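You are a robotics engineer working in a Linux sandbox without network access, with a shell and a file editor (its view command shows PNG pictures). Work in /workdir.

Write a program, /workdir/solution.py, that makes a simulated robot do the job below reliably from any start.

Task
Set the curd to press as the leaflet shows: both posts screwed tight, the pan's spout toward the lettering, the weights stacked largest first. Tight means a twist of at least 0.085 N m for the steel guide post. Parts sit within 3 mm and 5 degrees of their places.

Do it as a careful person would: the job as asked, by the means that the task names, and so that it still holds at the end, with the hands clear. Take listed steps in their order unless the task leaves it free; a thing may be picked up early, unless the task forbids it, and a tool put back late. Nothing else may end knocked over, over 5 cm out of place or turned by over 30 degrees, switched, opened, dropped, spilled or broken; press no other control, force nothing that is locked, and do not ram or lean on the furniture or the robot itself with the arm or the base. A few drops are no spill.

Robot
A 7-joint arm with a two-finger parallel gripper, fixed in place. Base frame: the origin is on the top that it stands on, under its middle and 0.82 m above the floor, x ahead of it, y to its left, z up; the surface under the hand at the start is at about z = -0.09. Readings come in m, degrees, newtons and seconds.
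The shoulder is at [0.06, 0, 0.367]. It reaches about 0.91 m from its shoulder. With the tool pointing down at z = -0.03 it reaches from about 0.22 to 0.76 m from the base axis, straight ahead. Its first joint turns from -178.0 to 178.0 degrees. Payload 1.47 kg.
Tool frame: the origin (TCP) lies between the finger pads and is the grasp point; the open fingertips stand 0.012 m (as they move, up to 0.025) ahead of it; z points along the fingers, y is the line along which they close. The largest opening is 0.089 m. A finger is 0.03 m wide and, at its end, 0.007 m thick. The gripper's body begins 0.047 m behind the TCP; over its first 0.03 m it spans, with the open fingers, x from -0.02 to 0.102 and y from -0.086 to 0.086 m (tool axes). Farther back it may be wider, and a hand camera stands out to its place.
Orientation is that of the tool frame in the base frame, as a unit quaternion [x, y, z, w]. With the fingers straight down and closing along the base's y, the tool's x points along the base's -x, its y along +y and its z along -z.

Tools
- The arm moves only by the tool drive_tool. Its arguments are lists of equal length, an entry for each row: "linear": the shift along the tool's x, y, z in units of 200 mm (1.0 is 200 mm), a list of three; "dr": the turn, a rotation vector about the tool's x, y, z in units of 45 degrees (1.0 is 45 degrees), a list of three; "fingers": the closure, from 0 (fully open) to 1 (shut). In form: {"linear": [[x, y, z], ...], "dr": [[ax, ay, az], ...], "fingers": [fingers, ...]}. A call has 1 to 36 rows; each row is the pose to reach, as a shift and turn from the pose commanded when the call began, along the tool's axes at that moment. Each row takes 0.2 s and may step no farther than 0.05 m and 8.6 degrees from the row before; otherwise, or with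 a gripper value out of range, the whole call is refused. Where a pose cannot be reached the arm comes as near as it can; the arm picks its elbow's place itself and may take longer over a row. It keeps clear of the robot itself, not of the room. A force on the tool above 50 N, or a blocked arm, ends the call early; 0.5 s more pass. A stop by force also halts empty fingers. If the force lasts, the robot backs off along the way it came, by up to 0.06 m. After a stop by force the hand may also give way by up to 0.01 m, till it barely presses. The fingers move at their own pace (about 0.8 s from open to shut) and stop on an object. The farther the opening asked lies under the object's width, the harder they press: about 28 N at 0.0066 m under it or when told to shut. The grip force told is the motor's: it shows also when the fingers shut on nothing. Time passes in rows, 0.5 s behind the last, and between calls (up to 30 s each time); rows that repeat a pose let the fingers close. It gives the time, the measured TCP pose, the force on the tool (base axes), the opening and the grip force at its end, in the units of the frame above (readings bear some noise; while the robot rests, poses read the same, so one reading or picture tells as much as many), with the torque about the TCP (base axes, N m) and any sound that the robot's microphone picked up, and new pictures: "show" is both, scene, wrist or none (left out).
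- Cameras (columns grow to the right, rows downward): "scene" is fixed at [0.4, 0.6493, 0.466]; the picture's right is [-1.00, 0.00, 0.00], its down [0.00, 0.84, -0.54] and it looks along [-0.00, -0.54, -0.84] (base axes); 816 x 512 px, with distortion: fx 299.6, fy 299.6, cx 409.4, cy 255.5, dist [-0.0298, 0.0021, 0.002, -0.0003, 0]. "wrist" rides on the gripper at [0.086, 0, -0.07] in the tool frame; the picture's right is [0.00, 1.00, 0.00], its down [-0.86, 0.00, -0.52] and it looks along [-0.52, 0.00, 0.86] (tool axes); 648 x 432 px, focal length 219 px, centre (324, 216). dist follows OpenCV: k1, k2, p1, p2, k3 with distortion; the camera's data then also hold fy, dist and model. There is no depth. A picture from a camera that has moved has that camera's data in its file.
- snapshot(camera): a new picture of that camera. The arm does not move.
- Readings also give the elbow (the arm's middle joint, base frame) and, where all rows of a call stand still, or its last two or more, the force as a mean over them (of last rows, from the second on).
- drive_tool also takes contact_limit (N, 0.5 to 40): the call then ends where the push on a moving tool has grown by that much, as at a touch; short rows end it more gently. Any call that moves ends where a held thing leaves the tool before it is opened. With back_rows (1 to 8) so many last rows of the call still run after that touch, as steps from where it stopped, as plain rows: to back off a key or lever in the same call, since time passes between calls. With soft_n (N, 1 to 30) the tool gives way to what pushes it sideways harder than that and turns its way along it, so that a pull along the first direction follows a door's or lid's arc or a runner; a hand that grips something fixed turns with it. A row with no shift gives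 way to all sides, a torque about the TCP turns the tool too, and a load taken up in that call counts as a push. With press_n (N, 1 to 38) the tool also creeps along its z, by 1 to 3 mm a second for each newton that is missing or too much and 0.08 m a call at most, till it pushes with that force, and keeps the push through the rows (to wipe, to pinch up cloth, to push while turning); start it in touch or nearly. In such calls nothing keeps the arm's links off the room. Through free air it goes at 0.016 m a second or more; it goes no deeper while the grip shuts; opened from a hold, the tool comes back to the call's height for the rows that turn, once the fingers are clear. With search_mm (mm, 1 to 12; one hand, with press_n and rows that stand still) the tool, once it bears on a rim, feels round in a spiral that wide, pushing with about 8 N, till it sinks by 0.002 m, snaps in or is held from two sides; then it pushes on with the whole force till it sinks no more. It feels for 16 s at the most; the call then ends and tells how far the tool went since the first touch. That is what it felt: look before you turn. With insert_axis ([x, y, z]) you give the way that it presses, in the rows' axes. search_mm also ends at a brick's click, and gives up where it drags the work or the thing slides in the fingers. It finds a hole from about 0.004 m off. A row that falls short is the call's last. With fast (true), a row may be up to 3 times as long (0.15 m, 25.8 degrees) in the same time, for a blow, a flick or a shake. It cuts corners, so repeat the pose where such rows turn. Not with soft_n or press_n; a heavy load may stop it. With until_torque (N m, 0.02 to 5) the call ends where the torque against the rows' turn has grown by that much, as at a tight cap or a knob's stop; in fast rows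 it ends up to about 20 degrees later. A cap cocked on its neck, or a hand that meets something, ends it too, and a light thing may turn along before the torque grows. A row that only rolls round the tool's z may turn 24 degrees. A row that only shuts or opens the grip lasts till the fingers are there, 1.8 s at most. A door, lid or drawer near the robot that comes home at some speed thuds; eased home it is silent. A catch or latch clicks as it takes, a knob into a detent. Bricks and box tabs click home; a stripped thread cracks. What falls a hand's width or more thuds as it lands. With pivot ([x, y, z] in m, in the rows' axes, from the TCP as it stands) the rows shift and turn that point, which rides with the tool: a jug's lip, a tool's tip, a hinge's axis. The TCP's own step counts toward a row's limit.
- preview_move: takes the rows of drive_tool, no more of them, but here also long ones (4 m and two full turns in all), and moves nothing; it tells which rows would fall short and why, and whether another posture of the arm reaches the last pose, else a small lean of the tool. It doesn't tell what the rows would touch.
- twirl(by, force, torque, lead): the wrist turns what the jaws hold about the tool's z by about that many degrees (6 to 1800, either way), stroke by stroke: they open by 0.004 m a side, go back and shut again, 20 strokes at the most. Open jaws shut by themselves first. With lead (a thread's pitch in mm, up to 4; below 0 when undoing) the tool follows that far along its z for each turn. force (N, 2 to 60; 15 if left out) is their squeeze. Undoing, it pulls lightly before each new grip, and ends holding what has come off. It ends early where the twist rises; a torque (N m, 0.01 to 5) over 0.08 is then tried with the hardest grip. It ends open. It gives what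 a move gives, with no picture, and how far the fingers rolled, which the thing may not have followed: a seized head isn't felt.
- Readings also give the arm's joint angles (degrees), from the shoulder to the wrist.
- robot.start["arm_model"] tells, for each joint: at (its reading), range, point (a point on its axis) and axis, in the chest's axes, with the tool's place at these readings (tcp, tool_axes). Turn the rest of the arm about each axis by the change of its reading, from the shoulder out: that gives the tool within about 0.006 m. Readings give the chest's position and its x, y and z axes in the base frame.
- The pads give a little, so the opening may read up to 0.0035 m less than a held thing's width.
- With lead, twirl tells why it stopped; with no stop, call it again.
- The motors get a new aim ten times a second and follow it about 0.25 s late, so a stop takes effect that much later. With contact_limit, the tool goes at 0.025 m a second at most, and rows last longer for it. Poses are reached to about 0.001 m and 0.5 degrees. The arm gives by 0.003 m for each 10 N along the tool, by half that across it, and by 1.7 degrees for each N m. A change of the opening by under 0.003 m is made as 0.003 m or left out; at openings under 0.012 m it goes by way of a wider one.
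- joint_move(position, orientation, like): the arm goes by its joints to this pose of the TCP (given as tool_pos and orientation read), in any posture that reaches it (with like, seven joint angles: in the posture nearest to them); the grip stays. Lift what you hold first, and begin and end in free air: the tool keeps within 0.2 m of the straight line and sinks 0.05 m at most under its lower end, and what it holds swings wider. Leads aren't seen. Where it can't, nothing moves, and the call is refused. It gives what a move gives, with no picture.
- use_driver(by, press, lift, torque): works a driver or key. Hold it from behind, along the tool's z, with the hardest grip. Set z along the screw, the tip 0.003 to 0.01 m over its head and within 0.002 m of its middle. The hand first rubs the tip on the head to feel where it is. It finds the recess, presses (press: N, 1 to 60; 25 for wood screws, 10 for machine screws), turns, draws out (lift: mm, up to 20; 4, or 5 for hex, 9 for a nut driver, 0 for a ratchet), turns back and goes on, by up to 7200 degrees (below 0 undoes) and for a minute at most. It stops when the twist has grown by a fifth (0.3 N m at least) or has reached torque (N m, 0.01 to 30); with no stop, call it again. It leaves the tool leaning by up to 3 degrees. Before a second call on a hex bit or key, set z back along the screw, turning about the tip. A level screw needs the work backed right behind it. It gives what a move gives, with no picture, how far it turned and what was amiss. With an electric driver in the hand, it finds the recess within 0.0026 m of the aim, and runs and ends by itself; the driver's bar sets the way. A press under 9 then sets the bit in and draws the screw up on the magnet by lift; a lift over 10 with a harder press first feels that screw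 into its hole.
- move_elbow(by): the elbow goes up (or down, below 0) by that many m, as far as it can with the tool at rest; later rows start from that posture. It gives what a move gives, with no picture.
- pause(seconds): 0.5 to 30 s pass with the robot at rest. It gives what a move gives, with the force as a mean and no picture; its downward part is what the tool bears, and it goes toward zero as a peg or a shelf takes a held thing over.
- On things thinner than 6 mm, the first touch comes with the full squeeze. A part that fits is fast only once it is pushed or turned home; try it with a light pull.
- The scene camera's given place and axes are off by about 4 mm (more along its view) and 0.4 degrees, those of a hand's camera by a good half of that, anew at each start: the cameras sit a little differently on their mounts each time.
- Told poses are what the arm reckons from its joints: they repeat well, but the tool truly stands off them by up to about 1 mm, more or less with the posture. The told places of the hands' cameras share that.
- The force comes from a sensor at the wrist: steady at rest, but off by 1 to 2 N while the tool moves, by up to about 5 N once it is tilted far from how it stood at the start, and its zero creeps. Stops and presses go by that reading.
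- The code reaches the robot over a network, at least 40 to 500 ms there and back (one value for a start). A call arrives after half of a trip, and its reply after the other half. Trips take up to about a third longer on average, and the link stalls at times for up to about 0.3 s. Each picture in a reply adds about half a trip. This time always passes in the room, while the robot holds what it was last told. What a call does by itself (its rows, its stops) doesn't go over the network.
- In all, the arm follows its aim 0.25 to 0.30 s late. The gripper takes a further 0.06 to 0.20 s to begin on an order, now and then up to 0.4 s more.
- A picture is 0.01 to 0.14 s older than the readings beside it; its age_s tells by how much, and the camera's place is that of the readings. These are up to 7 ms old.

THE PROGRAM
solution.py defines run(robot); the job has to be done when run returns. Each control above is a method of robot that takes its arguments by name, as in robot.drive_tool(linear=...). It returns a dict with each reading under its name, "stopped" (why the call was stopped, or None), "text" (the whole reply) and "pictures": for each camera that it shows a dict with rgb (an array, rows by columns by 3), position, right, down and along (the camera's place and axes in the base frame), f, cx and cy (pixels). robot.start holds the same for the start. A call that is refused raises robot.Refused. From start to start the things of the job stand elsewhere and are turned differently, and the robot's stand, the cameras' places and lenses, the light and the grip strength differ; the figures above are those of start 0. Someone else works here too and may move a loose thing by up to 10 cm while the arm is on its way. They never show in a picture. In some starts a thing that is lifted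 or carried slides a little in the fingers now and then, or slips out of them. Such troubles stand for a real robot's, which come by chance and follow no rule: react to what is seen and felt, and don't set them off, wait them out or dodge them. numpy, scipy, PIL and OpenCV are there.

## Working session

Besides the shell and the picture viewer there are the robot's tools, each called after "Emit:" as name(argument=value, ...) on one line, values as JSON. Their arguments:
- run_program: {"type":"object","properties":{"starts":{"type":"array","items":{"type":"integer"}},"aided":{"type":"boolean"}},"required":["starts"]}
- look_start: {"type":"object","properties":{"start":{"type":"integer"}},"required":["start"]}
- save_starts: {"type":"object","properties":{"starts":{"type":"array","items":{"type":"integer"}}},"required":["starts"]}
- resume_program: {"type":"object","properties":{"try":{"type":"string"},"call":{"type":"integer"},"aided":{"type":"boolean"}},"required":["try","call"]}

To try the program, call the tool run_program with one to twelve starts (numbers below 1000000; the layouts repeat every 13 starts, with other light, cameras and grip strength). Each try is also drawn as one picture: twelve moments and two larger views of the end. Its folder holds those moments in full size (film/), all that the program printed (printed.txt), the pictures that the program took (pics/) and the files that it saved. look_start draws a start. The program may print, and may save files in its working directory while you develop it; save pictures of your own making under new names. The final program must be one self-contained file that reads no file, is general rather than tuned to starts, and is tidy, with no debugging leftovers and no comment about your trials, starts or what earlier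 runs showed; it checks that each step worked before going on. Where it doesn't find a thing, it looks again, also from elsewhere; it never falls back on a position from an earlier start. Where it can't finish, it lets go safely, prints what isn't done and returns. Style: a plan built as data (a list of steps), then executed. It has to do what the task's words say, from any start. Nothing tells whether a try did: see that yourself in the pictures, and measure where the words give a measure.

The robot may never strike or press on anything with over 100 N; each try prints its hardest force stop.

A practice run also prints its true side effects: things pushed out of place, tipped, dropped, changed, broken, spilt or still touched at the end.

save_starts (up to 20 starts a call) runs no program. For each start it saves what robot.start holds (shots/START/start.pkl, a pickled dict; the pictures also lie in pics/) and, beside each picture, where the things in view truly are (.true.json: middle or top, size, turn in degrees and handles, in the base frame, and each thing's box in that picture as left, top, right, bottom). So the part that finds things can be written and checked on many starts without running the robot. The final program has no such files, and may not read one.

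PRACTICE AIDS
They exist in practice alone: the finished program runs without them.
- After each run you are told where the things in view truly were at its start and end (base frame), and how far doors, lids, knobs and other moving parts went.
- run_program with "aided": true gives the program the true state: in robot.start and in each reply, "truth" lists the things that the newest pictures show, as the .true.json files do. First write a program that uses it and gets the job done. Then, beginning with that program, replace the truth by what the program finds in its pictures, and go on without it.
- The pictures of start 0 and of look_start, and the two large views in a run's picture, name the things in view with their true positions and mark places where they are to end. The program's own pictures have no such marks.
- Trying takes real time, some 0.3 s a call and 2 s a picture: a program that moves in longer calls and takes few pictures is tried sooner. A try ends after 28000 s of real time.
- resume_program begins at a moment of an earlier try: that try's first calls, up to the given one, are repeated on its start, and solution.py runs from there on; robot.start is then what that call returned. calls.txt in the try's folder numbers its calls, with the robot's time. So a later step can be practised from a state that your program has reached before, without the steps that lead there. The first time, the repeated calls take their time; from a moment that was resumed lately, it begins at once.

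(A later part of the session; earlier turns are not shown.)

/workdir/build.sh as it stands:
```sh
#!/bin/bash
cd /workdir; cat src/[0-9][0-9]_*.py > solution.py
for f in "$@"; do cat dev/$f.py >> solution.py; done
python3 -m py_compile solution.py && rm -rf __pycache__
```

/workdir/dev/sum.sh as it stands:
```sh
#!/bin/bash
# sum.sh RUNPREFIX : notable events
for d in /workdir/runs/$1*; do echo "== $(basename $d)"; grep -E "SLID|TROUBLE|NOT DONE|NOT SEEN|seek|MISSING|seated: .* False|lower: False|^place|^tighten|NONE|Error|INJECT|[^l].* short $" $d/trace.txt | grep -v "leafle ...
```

Emit:
run_program(starts=[1004,72,140,170,171,172], aided=true)

```text
start 1004: the program ran to its end; ended at 913 s after 371 calls; force stops 0; side effects: none; picture: runs/044_start1004/film.png
truly, at the start (base frame, m): cheese press base middle [0.553, -0.208, -0.07], turned 97.0 degrees; blue whey pan middle [0.701, -0.472, -0.079], turned 51.0 degrees; wrapped curd middle [0.465, 0.08, -0.07], turned 89.0 degrees; perforated cheese hoop middle [0.709, -0.267, -0.055], turned -22.0 degrees; wooden follower middle [0.741, -0.144, -0.062], turned 88.0 degrees; pressing bar middle [0.474, -0.474, -0.04], turned -98.0 degrees; large iron weight middle [0.545, -0.007, -0.076], turned -65.0 degrees; medium iron weight middle [0.816, 0.004, -0.079], turned 38.0 degrees; small iron weight middle [0.575, -0.474, -0.079], turned -106.0 degrees; steel guide post middle [0.546, 0.09, -0.002], turned 62.0 degrees; steel guide post middle [0.574, 0.143, -0.002], turned 62.0 degrees; drilled post rest middle [0.56, 0.116, -0.072], turned 62.0 degrees
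truly, at the end (base frame, m): cheese press base middle [0.554, -0.208, -0.07], turned 97.0 degrees; blue whey pan middle [0.567, -0.207, -0.058], turned 97.0 degrees; perforated cheese hoop middle [0.554, -0.208, -0.03], turned -44.0 degrees; wooden follower middle [0.555, -0.208, 0.008], turned 49.0 degrees; pressing bar middle [0.554, -0.208, 0.086], turned -83.0 degrees; large iron weight middle [0.554, -0.209, 0.066], turned -132.0 degrees; medium iron weight middle [0.554, -0.208, 0.091], turned 16.0 degrees; small iron weight middle [0.554, -0.208, 0.114], turned -84.0 degrees; steel guide post middle [0.564, -0.292, 0.017], turned 10.0 degrees; steel guide post middle [0.543, -0.123, 0.017], turned 42.0 degrees; leaflet middle [0.318, -0.197, 0.043], turned 92.0 degrees; curd stand middle [0.673, -0.015, -0.087], turned 90.0 degrees; drilled post rest middle [0.56, 0.116, -0.072], turned 62.0 degrees

start 72: the program ran to its end; ended at 1107 s after 432 calls; force stops 0; side effects: none; picture: runs/044_start72/film.png
truly, at the start (base frame, m): cheese press base middle [0.468, 0.303, -0.07], turned 134.0 degrees; blue whey pan middle [0.674, 0.199, -0.079], turned -51.0 degrees; wrapped curd middle [0.412, 0.574, -0.064], turned 163.0 degrees; perforated cheese hoop middle [0.725, 0.366, -0.055], turned -155.0 degrees; wooden follower middle [0.555, 0.543, -0.062], turned -122.0 degrees; pressing bar middle [0.763, 0.132, -0.04], turned -125.0 degrees; large iron weight middle [0.152, 0.461, -0.076], turned -1.0 degrees; medium iron weight middle [0.226, 0.603, -0.079], turned -50.0 degrees; small iron weight middle [0.632, 0.315, -0.079], turned -7.0 degrees; steel guide post middle [0.295, 0.46, -0.002], turned 137.0 degrees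; steel guide post middle [0.251, 0.501, -0.002], turned 137.0 degrees; leaflet middle [0.326, 0.182, 0.043], turned 134.0 degrees; sock middle [0.209, -0.182, 0.005], its own corners (two of the hem, then the upper outer ends) [[0.401, -0.156, 0.007], [0.204, -0.092, 0.002], [0.028, -0.266, 0.003], [0.09, -0.318, 0.003]], the middle of its top edge [0.256, -0.159, 0.002], 100% lying open; drilled post rest middle [0.273, 0.481, -0.072], turned 137.0 degrees
truly, at the end (base frame, m): cheese press base middle [0.47, 0.304, -0.07], turned 134.0 degrees; blue whey pan middle [0.479, 0.313, -0.058], turned 135.0 degrees; perforated cheese hoop middle [0.47, 0.304, -0.03], turned 175.0 degrees; wooden follower middle [0.471, 0.304, 0.008], turned 76.0 degrees; pressing bar middle [0.47, 0.304, 0.086], turned -46.0 degrees; large iron weight middle [0.471, 0.304, 0.066], turned -61.0 degrees; medium iron weight middle [0.47, 0.304, 0.091], turned -166.0 degrees; small iron weight middle [0.47, 0.304, 0.114], turned -8.0 degrees; steel guide post middle [0.529, 0.243, 0.017], turned 50.0 degrees; steel guide post middle [0.41, 0.365, 0.017], turned 123.0 degrees; leaflet middle [0.326, 0.182, 0.043], turned 134.0 degrees; drilled post rest middle [0.273, 0.48, -0.072], turned 137.0 degrees; curd stand middle [0.452, 0.587, -0.087], turned 128.0 degrees

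start 140: the program ran to its end; ended at 1015 s after 438 calls; force stops 0; side effects: none; picture: runs/044_start140/film.png
truly, at the start (base frame, m): cheese press base middle [0.516, 0.288, -0.07], turned 134.0 degrees; blue whey pan middle [0.713, 0.185, -0.079], turned 106.0 degrees; wrapped curd middle [0.267, 0.562, -0.07], turned 39.0 degrees; perforated cheese hoop middle [0.671, 0.447, -0.055], turned -159.0 degrees; wooden follower middle [0.351, 0.373, -0.062], turned -118.0 degrees; pressing bar middle [0.643, 0.034, -0.04], turned 141.0 degrees; large iron weight middle [0.565, 0.494, -0.076], turned 46.0 degrees; medium iron weight middle [0.462, 0.605, -0.079], turned 117.0 degrees; small iron weight middle [0.746, 0.031, -0.079], turned -43.0 degrees; steel guide post middle [0.205, 0.4, -0.002], turned 166.0 degrees; steel guide post middle [0.147, 0.414, -0.002], turned 166.0 degrees; leaflet middle [0.298, 0.112, 0.043], turned 134.0 degrees
truly, at the end (base frame, m): cheese press base middle [0.515, 0.288, -0.07], turned 134.0 degrees; blue whey pan middle [0.524, 0.297, -0.058], turned 134.0 degrees; perforated cheese hoop middle [0.515, 0.288, -0.03], turned 170.0 degrees; wooden follower middle [0.516, 0.288, 0.008], turned -105.0 degrees; pressing bar middle [0.515, 0.288, 0.086], turned 134.0 degrees; large iron weight middle [0.515, 0.287, 0.066], turned 16.0 degrees; medium iron weight middle [0.515, 0.287, 0.091], turned 86.0 degrees; small iron weight middle [0.515, 0.288, 0.114], turned 14.0 degrees; steel guide post middle [0.574, 0.227, 0.017], turned -175.0 degrees; steel guide post middle [0.456, 0.348, 0.017], turned 145.0 degrees; leaflet middle [0.298, 0.112, 0.043], turned 134.0 degrees; curd stand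 middle [0.416, 0.465, -0.087], turned 135.0 degrees

start 170: the program ran to its end; ended at 1045 s after 407 calls; force stops 0; side effects: none; picture: runs/044_start170/film.png
truly, at the start (base frame, m): cheese press base middle [0.524, 0.174, -0.07], turned 136.0 degrees; blue whey pan middle [0.771, 0.25, -0.079], turned 148.0 degrees; wrapped curd middle [0.48, 0.483, -0.07], turned -45.0 degrees; perforated cheese hoop middle [0.701, 0.374, -0.055], turned 77.0 degrees; wooden follower middle [0.708, 0.098, -0.062], turned 8.0 degrees; pressing bar middle [0.721, -0.059, -0.04], turned 128.0 degrees; large iron weight middle [0.208, 0.256, -0.076], turned 16.0 degrees; medium iron weight middle [0.426, 0.567, -0.079], turned -163.0 degrees; small iron weight middle [0.631, 0.27, -0.079], turned -115.0 degrees; steel guide post middle [0.341, 0.375, -0.002], turned 125.0 degrees; steel guide post middle [0.306, 0.424, -0.002], turned 125.0 degrees; drilled post rest middle [0.324, 0.399, -0.072], turned 125.0 degrees; curd stand middle [0.486, 0.395, -0.087], turned 135.0 degrees
truly, at the end (base frame, m): cheese press base middle [0.524, 0.174, -0.07], turned 136.0 degrees; blue whey pan middle [0.533, 0.183, -0.058], turned 136.0 degrees; perforated cheese hoop middle [0.524, 0.174, -0.03], turned 34.0 degrees; wooden follower middle [0.524, 0.174, 0.008], turned 10.0 degrees; pressing bar middle [0.525, 0.174, 0.086], turned 136.0 degrees; large iron weight middle [0.525, 0.174, 0.066], turned -58.0 degrees; medium iron weight middle [0.524, 0.173, 0.091], turned -116.0 degrees; small iron weight middle [0.524, 0.174, 0.114], turned -113.0 degrees; steel guide post middle [0.585, 0.115, 0.017], turned 54.0 degrees; steel guide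 post middle [0.462, 0.233, 0.017], turned 105.0 degrees; leaflet middle [0.371, 0.031, 0.043], turned 137.0 degrees; curd stand middle [0.486, 0.395, -0.087], turned 135.0 degrees; drilled post rest middle [0.324, 0.399, -0.072], turned 125.0 degrees

start 171: the program ran to its end; ended at 840 s after 362 calls; force stops 0; side effects: none; picture: runs/044_start171/film.png
truly, at the start (base frame, m): cheese press base middle [0.524, 0.24, -0.07], turned 142.0 degrees; blue whey pan middle [0.753, 0.35, -0.079], turned -136.0 degrees; wrapped curd middle [0.487, 0.45, -0.066], turned 50.0 degrees; perforated cheese hoop middle [0.585, 0.383, -0.055], turned 129.0 degrees; wooden follower middle [0.681, 0.139, -0.062], turned 17.0 degrees; pressing bar middle [0.601, -0.052, -0.04], turned 46.0 degrees; large iron weight middle [0.36, 0.338, -0.076], turned -69.0 degrees; medium iron weight middle [0.298, 0.476, -0.079], turned 7.0 degrees; small iron weight middle [0.743, 0.025, -0.079], turned -3.0 degrees; steel guide post middle [0.23, 0.313, -0.002], turned 147.0 degrees; steel guide post middle [0.179, 0.346, -0.002], turned 147.0 degrees; leaflet middle [0.342, 0.06, 0.043], turned 135.0 degrees
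truly, at the end (base frame, m): cheese press base middle [0.525, 0.24, -0.07], turned 142.0 degrees; blue whey pan middle [0.534, 0.25, -0.058], turned 142.0 degrees; perforated cheese hoop middle [0.525, 0.24, -0.03], turned 91.0 degrees; wooden follower middle [0.525, 0.24, 0.008], turned 9.0 degrees; pressing bar middle [0.525, 0.24, 0.086], turned 142.0 degrees; large iron weight middle [0.525, 0.239, 0.066], turned -63.0 degrees; medium iron weight middle [0.525, 0.239, 0.091], turned -31.0 degrees; small iron weight middle [0.526, 0.24, 0.114], turned 34.0 degrees; steel guide post middle [0.592, 0.187, 0.017], turned 53.0 degrees; steel guide post middle [0.458, 0.293, 0.017], turned 111.0 degrees; leaflet middle [0.342, 0.06, 0.043], turned 135.0 degrees; curd stand middle [0.431, 0.448, -0.087], turned 103.0 degrees; drilled post rest middle [0.204, 0.329, -0.072], turned 147.0 degrees

start 172: the program ran to its end; ended at 1000 s after 439 calls; force stops 0; side effects: none; picture: runs/044_start172/film.png
truly, at the start (base frame, m): cheese press base middle [0.553, -0.208, -0.07], turned 97.0 degrees; blue whey pan middle [0.701, -0.472, -0.079], turned 51.0 degrees; wrapped curd middle [0.465, 0.08, -0.07], turned 89.0 degrees; perforated cheese hoop middle [0.709, -0.267, -0.055], turned -22.0 degrees; wooden follower middle [0.741, -0.144, -0.062], turned 88.0 degrees; pressing bar middle [0.474, -0.474, -0.04], turned -98.0 degrees; large iron weight middle [0.545, -0.007, -0.076], turned -65.0 degrees; medium iron weight middle [0.816, 0.004, -0.079], turned 38.0 degrees; small iron weight middle [0.575, -0.474, -0.079], turned -106.0 degrees; steel guide post middle [0.546, 0.09, -0.002], turned 62.0 degrees; steel guide post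 middle [0.574, 0.143, -0.002], turned 62.0 degrees; drilled post rest middle [0.56, 0.116, -0.072], turned 62.0 degrees; curd stand middle [0.673, -0.015, -0.087], turned 90.0 degrees
truly, at the end (base frame, m): cheese press base middle [0.552, -0.208, -0.07], turned 97.0 degrees; blue whey pan middle [0.565, -0.206, -0.058], turned 97.0 degrees; perforated cheese hoop middle [0.552, -0.208, -0.03], turned -63.0 degrees; wooden follower middle [0.553, -0.208, 0.008], turned 55.0 degrees; pressing bar middle [0.553, -0.208, 0.086], turned -82.0 degrees; large iron weight middle [0.552, -0.209, 0.066], turned -133.0 degrees; medium iron weight middle [0.552, -0.209, 0.091], turned 16.0 degrees; small iron weight middle [0.552, -0.208, 0.114], turned -84.0 degrees; steel guide post middle [0.563, -0.292, 0.017], turned 10.0 degrees; steel guide post middle [0.541, -0.123, 0.017], turned 44.0 degrees; leaflet middle [0.318, -0.197, 0.043], turned 92.0 degrees; curd stand middle [0.673, -0.015, -0.087], turned 90.0 degrees; drilled post rest middle [0.56, 0.116, -0.072], turned 62.0 degrees
```

```bash
cd /workdir && dev/sum.sh 044 170 14
```

```text
== 044_start1004
 search: rack 0.67; curd stand 0.73; pan MISSING; curd 0.71; hoop MISSING; follower MISSING; bar 0.72; large weight 0.78; medium weight 0.71; small weight 0.76
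 search: pan MISSING; hoop MISSING; follower MISSING
INJECT took with Grip True
 search: pan MISSING
INJECT took with Grip True
 lower: False above 11.1
INJECT took with Grip True
INJECT laying follower at [ 714.9 -183.3 -90. ]
 search: follower MISSING
place follower: it is not where it was
 attempt: place follower try 1 NOT DONE t=636
 seek: follower 4 views 0.40 at [734.8 -79.8 -91.1] leeway 0 err [-0.2 4.2 -1.4] lean 0.0/0
 search: follower MISSING
 in_fingers: follower 0.73 hold [ 1. -0. 54.3] [-2.7 0. ] err [ 0.2 2.2 -1.3] lean 2.5/0 SLID
== 044_start140
INJECT took with Grip True
INJECT laying follower at [329. 373.3 -89.4]
INJECT took with Grip True
 TROUBLE in joint_move put_down/carry: joint_move was refused: it found no way there; nothing moved
 seek: follower 4 views 0.50 at [344.4 352.7 -61.2] leeway 0 err [0.4 0.3 0.9] lean 73.5/107
INJECT took with LyingGrip True
 attempt: place follower try 1 NOT DONE t=651
 seek: follower 4 views 0.47 at [722.7 136.7 -61.1] leeway 0 err [ 0.3 -0.7 1. ] lean 73.5/107
INJECT took with Grip True
 TROUBLE in joint_move put_down/carry: joint_move was refused: it found no way there; nothing moved
 attempt: place follower try 2 NOT DONE t=743
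 in_fingers: follower 0.77 hold [ 0.9 -0.2 54.3] [-2.4 0. ] err [-0.4 -0.3 -0.7] lean 2.3/0 SLID
INJECT took with Grip True
 TROUBLE in joint_move insert/carry: it slipped out of the fingers
== 044_start170
INJECT took with Grip True
 search: curd MISSING
INJECT took with Grip True
INJECT laying follower at [720.8 111. -89.3]
INJECT took with Grip True
 seek: follower 4 views 0.43 at [735.8 90.5 -60.5] leeway 0 err [0.8 0.6 1.6] lean 73.5/107
INJECT took with LyingGrip True
 attempt: place follower try 1 NOT DONE t=688
 seek: follower 4 views 0.47 at [745.8 93.9 -62.3] leeway 0 err [-0.2 0.1 -0.2] lean 73.5/107
INJECT took with Grip True
 TROUBLE in joint_move put_down/carry: joint_move was refused: it found no way there; nothing moved
 attempt: place follower try 2 NOT DONE t=777
 search: follower MISSING
INJECT took with Grip True
== 044_start171
 search: rack 0.70; curd stand 0.83; pan MISSING; curd 0.74; hoop 0.81; follower 0.59; bar 0.68; large weight 0.84; medium weight 0.79; small weight 0.75
INJECT took with Grip True
 attempt: place pan try 1 NOT DONE t=460
INJECT took with Grip True
== 044_start172
INJECT took with Grip True
INJECT laying follower at [ 726.4 -134.5 -89.7]
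INJECT took with Grip True
 seek: follower 4 views 0.42 at [ 728.5 -163.3 -62.6] leeway 0 err [ 0.2 -1.4 -0.5] lean 73.5/107
 search: follower MISSING
INJECT took with LyingGrip True
 attempt: place follower try 1 NOT DONE t=626
 seek: follower 4 views 0.44 at [ 737. -174. -62.7] leeway 0 err [ 0.9 -0.5 -0.6] lean 73.5/107
INJECT took with Grip True
 TROUBLE in drive_tool put_down/carry: it slipped out of the fingers
place follower: it slipped out of the fingers
 attempt: place follower try 2 NOT DONE t=693
 seek: follower 4 views 0.41 at [ 712.6 -138.8 -60.9] leeway 0 err [ 0.8 -0.1 1.3] lean 73.5/107
INJECT took with Grip True
== 044_start72
INJECT took with Grip True
 TROUBLE in joint_move insert/carry: it slipped out of the fingers
place first post: it slipped out of the fingers
 attempt: place first post try 1 NOT DONE t=106
 seek: first post 4 views 0.56 at [477. 314.1 -61.9] leeway 3 err [ 0.6 0. -2.9] lean 88.6/90
INJECT took with Grip True
 in_fingers: first post 0.58 hold [ 69.4 0. 109.2] [-39. 0.2] err [-1.9 0.8 1.9] lean 2.4/5 SLID
 seated: first post False err [-2. -2.9 1.5] lean 0.3/0
place first post: it does not sit right
 attempt: place first post try 2 NOT DONE t=214
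 seek: first post 4 views 0.76 at [529.2 243.2 -58. ] leeway 0 err [0.2 0.2 0. ] lean 0.0/0
INJECT took with Grip True
 TROUBLE in drive_tool insert/carry: it slipped out of the fingers
place pan: it slipped out of the fingers
```

```bash
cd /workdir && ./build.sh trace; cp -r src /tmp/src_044
```

```text
(no output)
```

Emit:
run_program(starts=[173,174,175,176,177,178,179,180,181,182,183,184], aided=true)

```text
start 173: the program ran to its end; ended at 850 s after 327 calls; force stops 0; side effects: none; picture: runs/045_start173/film.png
truly, at the start (base frame, m): cheese press base middle [0.479, 0.267, -0.07], turned 135.0 degrees; blue whey pan middle [0.664, 0.193, -0.079], turned 131.0 degrees; wrapped curd middle [0.541, 0.44, -0.07], turned 23.0 degrees; perforated cheese hoop middle [0.646, 0.38, -0.055], turned 118.0 degrees; wooden follower middle [0.733, 0.323, -0.062], turned -80.0 degrees; pressing bar middle [0.638, 0.052, -0.04], turned -47.0 degrees; large iron weight middle [0.493, 0.566, -0.076], turned 18.0 degrees; medium iron weight middle [0.322, 0.375, -0.079], turned -53.0 degrees; small iron weight middle [0.76, 0.092, -0.079], turned 39.0 degrees; steel guide post middle [0.255, 0.426, -0.002], turned 158.0 degrees; steel guide post middle [0.2, 0.449, -0.002], turned 158.0 degrees; drilled post rest middle [0.227, 0.438, -0.072], turned 158.0 degrees; leaflet middle [0.398, 0.051, 0.043], turned 127.0 degrees; curd stand middle [0.416, 0.465, -0.087], turned 135.0 degrees
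truly, at the end (base frame, m): cheese press base middle [0.478, 0.266, -0.07], turned 135.0 degrees; blue whey pan middle [0.488, 0.275, -0.058], turned 135.0 degrees; perforated cheese hoop middle [0.478, 0.266, -0.03], turned 73.0 degrees; wooden follower middle [0.479, 0.266, 0.008], turned -126.0 degrees; pressing bar middle [0.478, 0.266, 0.086], turned -45.0 degrees; large iron weight middle [0.478, 0.266, 0.066], turned -27.0 degrees; medium iron weight middle [0.478, 0.267, 0.091], turned -158.0 degrees; small iron weight middle [0.478, 0.266, 0.114], turned 54.0 degrees; steel guide post middle [0.538, 0.206, 0.017], turned -179.0 degrees; steel guide post middle [0.418, 0.326, 0.017], turned 150.0 degrees; leaflet middle [0.398, 0.051, 0.043], turned 127.0 degrees; curd stand middle [0.416, 0.465, -0.087], turned 135.0 degrees; drilled post rest middle [0.227, 0.437, -0.072], turned 158.0 degrees

start 174: the program ran to its end; ended at 826 s after 345 calls; force stops 0; side effects: none; picture: runs/045_start174/film.png
truly, at the start (base frame, m): cheese press base middle [0.465, 0.242, -0.07], turned 131.0 degrees; blue whey pan middle [0.789, 0.222, -0.079], turned 36.0 degrees; wrapped curd middle [0.413, 0.597, -0.07], turned -99.0 degrees; perforated cheese hoop middle [0.603, 0.385, -0.055], turned 122.0 degrees; wooden follower middle [0.533, 0.443, -0.062], turned -153.0 degrees; pressing bar middle [0.623, 0.063, -0.04], turned 133.0 degrees; large iron weight middle [0.329, 0.411, -0.076], turned 21.0 degrees; medium iron weight middle [0.234, 0.467, -0.079], turned 119.0 degrees; small iron weight middle [0.624, 0.164, -0.079], turned 131.0 degrees; steel guide post middle [0.161, 0.357, -0.002], turned 107.0 degrees; steel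 guide post middle [0.144, 0.414, -0.002], turned 107.0 degrees; leaflet middle [0.351, 0.09, 0.043], turned 135.0 degrees; leaflet middle [0.671, -0.319, 0.043], turned 135.0 degrees; hive roof middle [0.827, -0.177, -0.055], turned 135.0 degrees
truly, at the end (base frame, m): cheese press base middle [0.465, 0.242, -0.07], turned 131.0 degrees; blue whey pan middle [0.475, 0.25, -0.058], turned 130.0 degrees; perforated cheese hoop middle [0.464, 0.241, -0.03], turned 73.0 degrees; wooden follower middle [0.463, 0.242, 0.008], turned 161.0 degrees; pressing bar middle [0.465, 0.242, 0.086], turned 131.0 degrees; large iron weight middle [0.464, 0.242, 0.066], turned -34.0 degrees; medium iron weight middle [0.465, 0.241, 0.091], turned 85.0 degrees; small iron weight middle [0.464, 0.242, 0.114], turned -159.0 degrees; steel guide post middle [0.52, 0.177, 0.017], turned 57.0 degrees; steel guide post middle [0.41, 0.306, 0.017], turned 76.0 degrees; leaflet middle [0.351, 0.09, 0.043], turned 135.0 degrees; curd stand middle [0.416, 0.465, -0.087], turned 135.0 degrees

start 175: the program ran to its end; ended at 769 s after 320 calls; force stops 0; side effects: none; picture: runs/045_start175/film.png
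truly, at the start (base frame, m): cheese press base middle [0.499, -0.022, 0.02], turned 136.0 degrees; blue whey pan middle [0.337, -0.196, 0.011], turned 55.0 degrees; wrapped curd middle [0.599, -0.375, 0.02], turned 96.0 degrees; perforated cheese hoop middle [0.225, -0.024, 0.035], turned 145.0 degrees; wooden follower middle [0.435, -0.35, 0.028], turned -77.0 degrees; pressing bar middle [0.301, 0.173, 0.05], turned -50.0 degrees; large iron weight middle [0.64, -0.13, 0.014], turned -54.0 degrees; medium iron weight middle [0.379, -0.072, 0.011], turned 34.0 degrees; small iron weight middle [0.242, 0.1, 0.011], turned -91.0 degrees; steel guide post middle [0.754, -0.149, 0.088], turned -77.0 degrees; steel guide post middle [0.768, -0.208, 0.088], turned -77.0 degrees; leaflet middle [0.621, 0.128, 0.133], turned -45.0 degrees; curd stand middle [0.504, -0.253, 0.003], turned -45.0 degrees; drilled post rest middle [0.761, -0.179, 0.018], turned -77.0 degrees
truly, at the end (base frame, m): cheese press base middle [0.499, -0.022, 0.02], turned 136.0 degrees; blue whey pan middle [0.507, -0.013, 0.032], turned 136.0 degrees; perforated cheese hoop middle [0.498, -0.022, 0.06], turned 146.0 degrees; wooden follower middle [0.498, -0.021, 0.098], turned -28.0 degrees; pressing bar middle [0.499, -0.022, 0.176], turned -44.0 degrees; large iron weight middle [0.5, -0.022, 0.156], turned -23.0 degrees; medium iron weight middle [0.5, -0.022, 0.181], turned 157.0 degrees; small iron weight middle [0.5, -0.022, 0.204], turned -120.0 degrees; steel guide post middle [0.438, 0.037, 0.107], turned -56.0 degrees; steel guide post middle [0.56, -0.081, 0.107], turned -56.0 degrees; leaflet middle [0.621, 0.128, 0.133], turned -45.0 degrees; curd stand middle [0.504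, -0.253, 0.003], turned -45.0 degrees; drilled post rest middle [0.761, -0.179, 0.018], turned -76.0 degrees

start 176: the program ran to its end; ended at 816 s after 319 calls; force stops 0; side effects: none; picture: runs/045_start176/film.png
truly, at the start (base frame, m): cheese press base middle [0.468, 0.303, -0.07], turned 134.0 degrees; blue whey pan middle [0.674, 0.199, -0.079], turned -51.0 degrees; wrapped curd middle [0.412, 0.574, -0.064], turned 163.0 degrees; perforated cheese hoop middle [0.725, 0.366, -0.055], turned -155.0 degrees; wooden follower middle [0.555, 0.543, -0.062], turned -122.0 degrees; pressing bar middle [0.763, 0.132, -0.04], turned -125.0 degrees; large iron weight middle [0.152, 0.461, -0.076], turned -1.0 degrees; medium iron weight middle [0.226, 0.603, -0.079], turned -50.0 degrees; small iron weight middle [0.632, 0.315, -0.079], turned -7.0 degrees; steel guide post middle [0.295, 0.46, -0.002], turned 137.0 degrees; steel guide post middle [0.251, 0.501, -0.002], turned 137.0 degrees; leaflet middle [0.326, 0.182, 0.043], turned 134.0 degrees
truly, at the end (base frame, m): cheese press base middle [0.469, 0.303, -0.07], turned 134.0 degrees; blue whey pan middle [0.478, 0.312, -0.058], turned 134.0 degrees; perforated cheese hoop middle [0.469, 0.303, -0.03], turned 174.0 degrees; wooden follower middle [0.469, 0.303, 0.008], turned 177.0 degrees; pressing bar middle [0.469, 0.303, 0.086], turned -46.0 degrees; large iron weight middle [0.469, 0.303, 0.066], turned -62.0 degrees; medium iron weight middle [0.469, 0.304, 0.091], turned -156.0 degrees; small iron weight middle [0.469, 0.303, 0.114], turned -9.0 degrees; steel guide post middle [0.527, 0.242, 0.017], turned 67.0 degrees; steel guide post middle [0.41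, 0.365, 0.017], turned 108.0 degrees; leaflet middle [0.326, 0.182, 0.043], turned 134.0 degrees; drilled post rest middle [0.273, 0.481, -0.072], turned 137.0 degrees; curd stand middle [0.452, 0.587, -0.087], turned 129.0 degrees

start 177: the program ran to its end; ended at 720 s after 316 calls; force stops 0; side effects: none; picture: runs/045_start177/film.png
truly, at the start (base frame, m): cheese press base middle [0.564, -0.07, -0.07], turned 85.0 degrees; blue whey pan middle [0.576, -0.351, -0.079], turned -14.0 degrees; wrapped curd middle [0.628, 0.254, -0.07], turned -125.0 degrees; perforated cheese hoop middle [0.803, -0.09, -0.055], turned 113.0 degrees; wooden follower middle [0.751, 0.003, -0.062], turned -134.0 degrees; pressing bar middle [0.444, -0.315, -0.04], turned -75.0 degrees; large iron weight middle [0.313, 0.256, -0.076], turned 79.0 degrees; medium iron weight middle [0.457, 0.116, -0.079], turned 111.0 degrees; small iron weight middle [0.755, -0.369, -0.079], turned -57.0 degrees; steel guide post middle [0.497, 0.201, -0.002], turned 93.0 degrees; steel guide post middle [0.493, 0.261, -0.002], turned 93.0 degrees; leaflet middle [0.279, -0.016, 0.043], turned 91.0 degrees; sock middle [-0.031, -0.227, 0.005], its own corners (two of the hem, then the upper outer ends) [[0.123, -0.344, 0.007], [0.029, -0.159, 0.002], [-0.218, -0.158, 0.003], [-0.211, -0.238, 0.003]], the middle of its top edge [0.019, -0.243, 0.002], 100% lying open; leaflet middle [0.25, -0.6, 0.043], turned 90.0 degrees
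truly, at the end (base frame, m): cheese press base middle [0.564, -0.071, -0.07], turned 85.0 degrees; blue whey pan middle [0.577, -0.072, -0.058], turned 85.0 degrees; perforated cheese hoop middle [0.564, -0.071, -0.03], turned 62.0 degrees; wooden follower middle [0.565, -0.071, 0.008], turned 173.0 degrees; pressing bar middle [0.565, -0.07, 0.086], turned -95.0 degrees; large iron weight middle [0.564, -0.07, 0.066], turned 29.0 degrees; medium iron weight middle [0.564, -0.07, 0.091], turned 62.0 degrees; small iron weight middle [0.565, -0.07, 0.114], turned -32.0 degrees; steel guide post middle [0.556, -0.155, 0.017], turned 20.0 degrees; steel guide post middle [0.572, 0.014, 0.017], turned 58.0 degrees; leaflet middle [0.279, -0.016, 0.043], turned 91.0 degrees; curd stand middle [0.623, 0.135, -0.087], turned 90.0 degrees; drilled post rest middle [0.495, 0.231, -0.072], turned 94.0 degrees

start 178: the program ran to its end; ended at 1196 s after 331 calls; force stops 0; side effects: none; picture: runs/045_start178/film.png
truly, at the start (base frame, m): cheese press base middle [0.487, 0.322, -0.07], turned 148.0 degrees; blue whey pan middle [0.658, 0.208, -0.079], turned 142.0 degrees; wrapped curd middle [0.445, 0.605, -0.07], turned -7.0 degrees; perforated cheese hoop middle [0.656, 0.378, -0.055], turned 149.0 degrees; wooden follower middle [0.604, 0.459, -0.062], turned -122.0 degrees; pressing bar middle [0.631, 0.065, -0.04], turned 135.0 degrees; large iron weight middle [0.318, 0.407, -0.076], turned 128.0 degrees; medium iron weight middle [0.129, 0.419, -0.079], turned 125.0 degrees; small iron weight middle [0.72, 0.129, -0.079], turned 140.0 degrees; steel guide post middle [0.281, 0.542, -0.002], turned 136.0 degrees; steel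 guide post middle [0.238, 0.584, -0.002], turned 136.0 degrees; leaflet middle [0.299, 0.21, 0.043], turned 135.0 degrees; curd stand middle [0.38, 0.501, -0.087], turned 135.0 degrees
truly, at the end (base frame, m): cheese press base middle [0.487, 0.322, -0.07], turned 148.0 degrees; blue whey pan middle [0.495, 0.333, -0.058], turned 148.0 degrees; wrapped curd middle [0.488, 0.321, -0.039], turned -99.0 degrees; perforated cheese hoop middle [0.488, 0.321, -0.03], turned 118.0 degrees; wooden follower middle [0.7, 0.525, -0.07], turned -27.0 degrees; pressing bar middle [0.631, 0.065, -0.04], turned 135.0 degrees; large iron weight middle [0.318, 0.407, -0.076], turned 128.0 degrees; medium iron weight middle [0.129, 0.419, -0.079], turned 125.0 degrees; small iron weight middle [0.72, 0.129, -0.079], turned 140.0 degrees; steel guide post middle [0.56, 0.277, 0.017], turned 62.0 degrees; steel guide post middle [0.415, 0.366, 0.017], turned 107.0 degrees; curd stand middle [0.38, 0.501, -0.087], turned 135.0 degrees
Not done: place follower, place bar, place large weight, place medium weight, place small weight

start 179: the program ran to its end; ended at 728 s after 313 calls; force stops 0; side effects: none; picture: runs/045_start179/film.png
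truly, at the start (base frame, m): cheese press base middle [0.516, 0.288, -0.07], turned 134.0 degrees; blue whey pan middle [0.713, 0.185, -0.079], turned 106.0 degrees; wrapped curd middle [0.267, 0.562, -0.07], turned 39.0 degrees; perforated cheese hoop middle [0.671, 0.447, -0.055], turned -159.0 degrees; wooden follower middle [0.351, 0.373, -0.062], turned -118.0 degrees; pressing bar middle [0.643, 0.034, -0.04], turned 141.0 degrees; large iron weight middle [0.565, 0.494, -0.076], turned 46.0 degrees; medium iron weight middle [0.462, 0.605, -0.079], turned 117.0 degrees; small iron weight middle [0.746, 0.031, -0.079], turned -43.0 degrees; steel guide post middle [0.205, 0.4, -0.002], turned 166.0 degrees; steel guide post middle [0.147, 0.414, -0.002], turned 166.0 degrees; drilled post rest middle [0.176, 0.407, -0.072], turned 166.0 degrees; curd stand middle [0.416, 0.465, -0.087], turned 135.0 degrees
truly, at the end (base frame, m): cheese press base middle [0.516, 0.288, -0.07], turned 134.0 degrees; blue whey pan middle [0.525, 0.297, -0.058], turned 134.0 degrees; perforated cheese hoop middle [0.515, 0.288, -0.03], turned 169.0 degrees; wooden follower middle [0.516, 0.288, 0.008], turned -164.0 degrees; pressing bar middle [0.516, 0.288, 0.086], turned 134.0 degrees; large iron weight middle [0.516, 0.288, 0.066], turned 15.0 degrees; medium iron weight middle [0.515, 0.288, 0.091], turned 101.0 degrees; small iron weight middle [0.515, 0.287, 0.114], turned 1.0 degrees; steel guide post middle [0.575, 0.227, 0.017], turned -179.0 degrees; steel guide post middle [0.456, 0.349, 0.017], turned 142.0 degrees; leaflet middle [0.298, 0.112, 0.043], turned 134.0 degrees; curd stand middle [0.416, 0.465, -0.087], turned 135.0 degrees

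start 180: the program ran to its end; ended at 876 s after 352 calls; force stops 0; side effects: none; picture: runs/045_start180/film.png
truly, at the start (base frame, m): cheese press base middle [0.459, 0.246, -0.07], turned 157.0 degrees; blue whey pan middle [0.764, 0.33, -0.079], turned -141.0 degrees; wrapped curd middle [0.202, 0.476, -0.07], turned -136.0 degrees; perforated cheese hoop middle [0.61, 0.509, -0.055], turned -85.0 degrees; wooden follower middle [0.554, 0.431, -0.062], turned 64.0 degrees; pressing bar middle [0.641, 0.02, -0.04], turned 141.0 degrees; large iron weight middle [0.281, 0.33, -0.076], turned -130.0 degrees; medium iron weight middle [0.462, 0.581, -0.079], turned -37.0 degrees; small iron weight middle [0.768, 0.06, -0.079], turned -37.0 degrees; steel guide post middle [0.327, 0.523, -0.002], turned 165.0 degrees; steel guide post middle [0.269, 0.539, -0.002], turned 165.0 degrees; leaflet middle [0.295, 0.097, 0.043], turned 137.0 degrees; leaflet middle [0.671, -0.319, 0.043], turned 135.0 degrees; hive roof middle [0.827, -0.177, -0.055], turned 135.0 degrees; sock middle [0.209, -0.253, 0.005], its own corners (two of the hem, then the upper outer ends) [[0.401, -0.227, 0.007], [0.204, -0.163, 0.002], [0.028, -0.337, 0.003], [0.09, -0.389, 0.003]], the middle of its top edge [0.256, -0.23, 0.002], 100% lying open
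truly, at the end (base frame, m): cheese press base middle [0.458, 0.245, -0.07], turned 157.0 degrees; blue whey pan middle [0.464, 0.258, -0.058], turned 157.0 degrees; perforated cheese hoop middle [0.458, 0.245, -0.03], turned -108.0 degrees; wooden follower middle [0.458, 0.246, 0.008], turned 41.0 degrees; pressing bar middle [0.458, 0.246, 0.086], turned 157.0 degrees; large iron weight middle [0.458, 0.245, 0.066], turned -108.0 degrees; medium iron weight middle [0.458, 0.246, 0.091], turned -75.0 degrees; small iron weight middle [0.458, 0.246, 0.114], turned -15.0 degrees; steel guide post middle [0.536, 0.212, 0.017], turned 172.0 degrees; steel guide post middle [0.38, 0.279, 0.017], turned 133.0 degrees; leaflet middle [0.295, 0.097, 0.043], turned 137.0 degrees; curd stand middle [0.416, 0.465, -0.087], turned 135.0 degrees; drilled post rest middle [0.298, 0.531, -0.072], turned 165.0 degrees

start 181: the program ran to its end; ended at 785 s after 355 calls; force stops 0; side effects: none; picture: runs/045_start181/film.png
truly, at the start (base frame, m): cheese press base middle [0.476, -0.026, 0.02], turned 145.0 degrees; blue whey pan middle [0.211, 0.028, 0.011], turned 144.0 degrees; wrapped curd middle [0.389, -0.343, 0.026], turned -173.0 degrees; perforated cheese hoop middle [0.238, -0.208, 0.035], turned -169.0 degrees; wooden follower middle [0.43, -0.17, 0.028], turned -71.0 degrees; pressing bar middle [0.345, 0.207, 0.05], turned -121.0 degrees; large iron weight middle [0.506, -0.402, 0.014], turned 36.0 degrees; medium iron weight middle [0.575, -0.166, 0.011], turned -118.0 degrees; small iron weight middle [0.262, 0.285, 0.011], turned 8.0 degrees; steel guide post middle [0.677, -0.205, 0.088], turned -27.0 degrees; steel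 guide post middle [0.731, -0.232, 0.088], turned -27.0 degrees; curd stand middle [0.413, -0.309, 0.003], turned -56.0 degrees; drilled post rest middle [0.704, -0.219, 0.018], turned -27.0 degrees
truly, at the end (base frame, m): cheese press base middle [0.476, -0.026, 0.02], turned 145.0 degrees; blue whey pan middle [0.484, -0.016, 0.032], turned 145.0 degrees; perforated cheese hoop middle [0.476, -0.026, 0.06], turned -129.0 degrees; wooden follower middle [0.476, -0.026, 0.098], turned -31.0 degrees; pressing bar middle [0.477, -0.025, 0.176], turned -35.0 degrees; large iron weight middle [0.476, -0.025, 0.156], turned 33.0 degrees; medium iron weight middle [0.476, -0.026, 0.181], turned -86.0 degrees; small iron weight middle [0.476, -0.026, 0.204], turned 3.0 degrees; steel guide post middle [0.406, 0.023, 0.107], turned 5.0 degrees; steel guide post middle [0.545, -0.075, 0.107], turned -8.0 degrees; leaflet middle [0.641, 0.102, 0.133], turned -45.0 degrees; drilled post rest middle [0.704, -0.218, 0.018], turned -27.0 degrees; curd stand middle [0.413, -0.309, 0.003], turned -56.0 degrees

start 182: the program ran to its end; ended at 1314 s after 544 calls; force stops 0; side effects: none; picture: runs/045_start182/film.png
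truly, at the start (base frame, m): cheese press base middle [0.492, 0.345, -0.07], turned 141.0 degrees; blue whey pan middle [0.73, 0.282, -0.079], turned 132.0 degrees; wrapped curd middle [0.333, 0.538, -0.07], turned -81.0 degrees; perforated cheese hoop middle [0.701, 0.425, -0.055], turned 120.0 degrees; wooden follower middle [0.555, 0.5, -0.062], turned -96.0 degrees; pressing bar middle [0.625, 0.116, -0.04], turned 136.0 degrees; large iron weight middle [0.296, 0.433, -0.076], turned -76.0 degrees; medium iron weight middle [0.338, 0.683, -0.079], turned 136.0 degrees; small iron weight middle [0.707, 0.136, -0.079], turned -29.0 degrees; steel guide post middle [0.188, 0.462, -0.002], turned 119.0 degrees; steel guide post middle [0.159, 0.514, -0.002], turned 119.0 degrees; drilled post rest middle [0.174, 0.488, -0.072], turned 119.0 degrees; leaflet middle [0.338, 0.162, 0.043], turned 133.0 degrees; curd stand middle [0.416, 0.536, -0.087], turned 135.0 degrees
truly, at the end (base frame, m): cheese press base middle [0.491, 0.344, -0.07], turned 140.0 degrees; blue whey pan middle [0.5, 0.354, -0.058], turned 140.0 degrees; perforated cheese hoop middle [0.492, 0.343, -0.03], turned -43.0 degrees; wooden follower middle [0.492, 0.343, 0.008], turned -135.0 degrees; pressing bar middle [0.492, 0.343, 0.086], turned 140.0 degrees; large iron weight middle [0.492, 0.343, 0.066], turned -85.0 degrees; medium iron weight middle [0.492, 0.343, 0.091], turned 171.0 degrees; small iron weight middle [0.491, 0.343, 0.114], turned -9.0 degrees; steel guide post middle [0.557, 0.289, 0.017], turned 68.0 degrees; steel guide post middle [0.426, 0.398, 0.017], turned 81.0 degrees; leaflet middle [0.338, 0.162, 0.043], turned 133.0 degrees; curd stand middle [0.416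, 0.536, -0.087], turned 135.0 degrees

start 183: the program ran to its end; ended at 859 s after 342 calls; force stops 0; side effects: none; picture: runs/045_start183/film.png
truly, at the start (base frame, m): cheese press base middle [0.524, 0.174, -0.07], turned 136.0 degrees; blue whey pan middle [0.771, 0.25, -0.079], turned 148.0 degrees; wrapped curd middle [0.48, 0.483, -0.07], turned -45.0 degrees; perforated cheese hoop middle [0.701, 0.374, -0.055], turned 77.0 degrees; wooden follower middle [0.708, 0.098, -0.062], turned 8.0 degrees; pressing bar middle [0.721, -0.059, -0.04], turned 128.0 degrees; large iron weight middle [0.208, 0.256, -0.076], turned 16.0 degrees; medium iron weight middle [0.426, 0.567, -0.079], turned -163.0 degrees; small iron weight middle [0.631, 0.27, -0.079], turned -115.0 degrees; steel guide post middle [0.341, 0.375, -0.002], turned 125.0 degrees; steel guide post middle [0.306, 0.424, -0.002], turned 125.0 degrees; leaflet middle [0.371, 0.031, 0.043], turned 137.0 degrees; curd stand middle [0.486, 0.395, -0.087], turned 135.0 degrees; drilled post rest middle [0.324, 0.399, -0.072], turned 125.0 degrees
truly, at the end (base frame, m): cheese press base middle [0.524, 0.173, -0.07], turned 136.0 degrees; blue whey pan middle [0.533, 0.182, -0.058], turned 136.0 degrees; perforated cheese hoop middle [0.525, 0.173, -0.03], turned 34.0 degrees; wooden follower middle [0.525, 0.173, 0.008], turned -6.0 degrees; pressing bar middle [0.525, 0.174, 0.086], turned 136.0 degrees; large iron weight middle [0.526, 0.174, 0.066], turned -59.0 degrees; medium iron weight middle [0.525, 0.173, 0.091], turned -131.0 degrees; small iron weight middle [0.525, 0.173, 0.114], turned -128.0 degrees; steel guide post middle [0.585, 0.115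, 0.017], turned 51.0 degrees; steel guide post middle [0.462, 0.232, 0.017], turned 101.0 degrees; leaflet middle [0.371, 0.031, 0.043], turned 137.0 degrees; curd stand middle [0.486, 0.395, -0.087], turned 135.0 degrees; drilled post rest middle [0.324, 0.399, -0.072], turned 125.0 degrees

start 184: the program ran to its end; ended at 909 s after 372 calls; force stops 0; side effects: none; picture: runs/045_start184/film.png
truly, at the start (base frame, m): cheese press base middle [0.524, 0.24, -0.07], turned 142.0 degrees; blue whey pan middle [0.753, 0.35, -0.079], turned -136.0 degrees; wrapped curd middle [0.487, 0.45, -0.066], turned 50.0 degrees; perforated cheese hoop middle [0.585, 0.383, -0.055], turned 129.0 degrees; wooden follower middle [0.681, 0.139, -0.062], turned 17.0 degrees; pressing bar middle [0.601, -0.052, -0.04], turned 46.0 degrees; large iron weight middle [0.36, 0.338, -0.076], turned -69.0 degrees; medium iron weight middle [0.298, 0.476, -0.079], turned 7.0 degrees; small iron weight middle [0.743, 0.025, -0.079], turned -3.0 degrees; steel guide post middle [0.23, 0.313, -0.002], turned 147.0 degrees; steel guide post middle [0.179, 0.346, -0.002], turned 147.0 degrees; leaflet middle [0.342, 0.06, 0.043], turned 135.0 degrees; leaflet middle [0.707, -0.354, 0.043], turned 135.0 degrees; sock middle [0.245, -0.288, 0.005], its own corners (two of the hem, then the upper outer ends) [[0.436, -0.262, 0.007], [0.239, -0.198, 0.002], [0.063, -0.372, 0.003], [0.125, -0.424, 0.003]], the middle of its top edge [0.291, -0.265, 0.002], 100% lying open; folded blue t-shirt middle [0.497, -0.488, 0.03], turned 46.0 degrees; folded red t-shirt middle [0.496, -0.48, 0.01], turned 44.0 degrees
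truly, at the end (base frame, m): cheese press base middle [0.525, 0.24, -0.07], turned 142.0 degrees; blue whey pan middle [0.534, 0.25, -0.058], turned 142.0 degrees; perforated cheese hoop middle [0.525, 0.24, -0.03], turned 91.0 degrees; wooden follower middle [0.525, 0.24, 0.008], turned 9.0 degrees; pressing bar middle [0.525, 0.239, 0.086], turned 142.0 degrees; large iron weight middle [0.526, 0.239, 0.066], turned -63.0 degrees; medium iron weight middle [0.525, 0.239, 0.091], turned -49.0 degrees; small iron weight middle [0.525, 0.239, 0.114], turned 12.0 degrees; steel guide post middle [0.591, 0.187, 0.017], turned 49.0 degrees; steel guide post middle [0.458, 0.293, 0.017], turned 112.0 degrees; leaflet middle [0.342, 0.06, 0.043], turned 135.0 degrees; curd stand middle [0.431, 0.448, -0.087], turned 103.0 degrees; drilled post rest middle [0.204, 0.329, -0.072], turned 147.0 degrees
```

```bash
cd /workdir; dev/sum.sh 045 150 9; grep -n "slipped" -B8 runs/045_start178/trace.txt | cut -c1-170 | head -14
```

```text
== 045_start173
 search: rack 0.72; curd stand 0.90; pan 0.55; curd 0.75; hoop 0.73; follower MISSING; bar 0.71; large weight 0.80; medium weight 0.81; small weight 0
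 search: curd MISSING
 search: follower MISSING
== 045_start174
 in_fingers: pan 0.89 hold [ 21.1 -46.3 41.9] [14.8 -0.2] err [ 0.1 0.1 -0.8] lean 4.9/4 yaw 0.5 SLID
 TROUBLE in joint_move insert/carry: it slipped out of the fingers
place bar: it slipped out of the fingers
 attempt: place bar try 1 NOT DONE t=597
 seek: bar 4 views 0.73 at [623.1 63.8 -89.7] leeway 0 err [-0.9 -0.2 0.3] lean 0.0/0 yaw -0.1
== 045_start175
 in_fingers: first post 0.80 hold [-11.4 -0.1 156. ] [ 4.3 -0. ] err [-0.1 0.2 -0.9] lean 0.8/1 SLID
 lower: False above 37.8
place first post: it does not come to rest
 attempt: place first post try 1 NOT DONE t=91
 in_fingers: medium weight 0.73 hold [-0.3 0.3 29.9] [1.2 0. ] err [-0. -0.5 0.4] lean 1.7/1 SLID
== 045_start176
== 045_start177
== 045_start178
 TROUBLE in drive_tool insert/carry: it slipped out of the fingers
place follower: it slipped out of the fingers
 attempt: place follower try 1 NOT DONE t=547
 seek: follower 4 views 0.51 at [679.2 505.3 -60.6] leeway 0 err [-1.2 -1.7 1.6] lean 73.5/107
place follower: there is no way to grasp it
 attempt: place follower try 2 NOT DONE t=606
 seek: follower 4 views 0.50 at [679.3 505.6 -60.6] leeway 0 err [-0.9 -1.6 1.6] lean 73.5/107
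place follower: there is no way to grasp it
 attempt: place follower try 3 NOT DONE t=664
== 045_start179
 in_fingers: curd 0.71 hold [-0.1 0.1 35.3] [-2. -0.5] err [-1.4 -0.6 0.6] lean 0.4/0 SLID
== 045_start180
 attempt: place pan try 1 NOT DONE t=428
place curd: the fingers did not get round it
 attempt: place curd try 1 NOT DONE t=503
INJECT? followed curd by 65 in take/reach_for err [ 0.6 -0.2 -0.6] lean 0.2/0
== 045_start181
 in_fingers: pan 0.86 hold [-6.2 45.9 47.8] [41.7 0. ] err [ 0.2 -0.4 -0.2] lean 18.6/18 yaw 0.3 SLID
 attempt: place pan try 1 NOT DONE t=397
 TROUBLE in drive_tool insert/carry: it slipped out of the fingers
place medium weight: it slipped out of the fingers
 attempt: place medium weight try 1 NOT DONE t=681
 seek: medium weight 4 views 0.82 at [ 575.5 -166.5 -0.3] leeway 0 err [ 0.5 -0.5 0.2] lean 0.0/0
== 045_start182
 TROUBLE in joint_move insert/carry: it slipped out of the fingers
place pan: it slipped out of the fingers
 attempt: place pan try 1 NOT DONE t=395
 seek: pan 4 views 0.45 at [717.3 278.3 -90.8] leeway 0 err [ 1. -1. -0.8] lean 0.0/0 yaw 0.1
 TROUBLE in drive_tool place/take: it slipped out of the fingers
place pan: it slipped out of the fingers
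 attempt: place pan try 2 NOT DONE t=449
 seek: pan 4 views 0.45 at [717.3 279.2 -90.8] leeway 0 err [-0.1 -0.1 -0.8] lean 0.0/0 yaw 0.2
 TROUBLE in drive_tool place/take: it slipped out of the fingers
== 045_start183
 in_fingers: second post 0.73 hold [ -0.9 0.4 156.6] [ 0.5 -0.1] err [ 0.6 -1. -0.1] lean 0.4/0 SLID
 attempt: place second post try 1 NOT DONE t=251
 in_fingers: curd 0.64 hold [ 1. -0.2 40.1] [-2.1 -0. ] err [ 0. -1.9 -0.3] lean 1.0/1 SLID
 lower: False above 93.1
 in_fingers: large weight 0.65 hold [ 1.1 -0.1 46.5] [-3.4 -0. ] err [-1.6 -0.8 -1.4] lean 0.3/1 SLID
== 045_start184
 attempt: place pan try 1 NOT DONE t=425
INJECT? followed medium weight by 55 in take/reach_for err [0.1 0.5 2.3] lean 0.0/0
 TROUBLE in drive_tool insert/carry: it slipped out of the fingers
place small weight: it slipped out of the fingers
 attempt: place small weight try 1 NOT DONE t=846
 seek: small weight 4 views 0.76 at [741.6 25.6 -88.4] leeway 0 err [-0.4 0.6 1.6] lean 0.0/0
279-   view 62
280-  search: follower 0.48 err [-0.6 -0.6 -0.4] lean 0.0/0 [0.2s]
281-    532.7 drive take/reach_for p [602.5 457.7 -34.6] miss [ 0.  -0.2  0.7] F [-0.2, 0.7, 0.5] w 46.5 g 0.0   
282-    534.5 drive place/take p [602.2 457.7 -34.9] miss [-0.3 -0.2  0.4] F [-0.4, 0.7, 0.5] w 25.7 g 23.7   
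283-    537.2 drive place/take p [602.4 457.9  10.4] miss [-0.1 -0.   0.7] F [0.0, 0.1, -1.0] w 25.7 g 23.5   
284-   view 63
285-  in_fingers: follower 0.80 hold [-3.3  0.4 54.7] [ 5.  -0.1] err [-0.2 -0.7  0.3] lean 0.2/0 [0.0s]
286-    543.8 drive insert/carry p [602.2 457.7 109.1] miss [-0.2 -0.2 -1.3] F [-0.1, 0.0, -0.2] w 38.1 g 0.0   
287:   TROUBLE in drive_tool insert/carry: it slipped out of the fingers
288:place follower: it slipped out of the fingers
```

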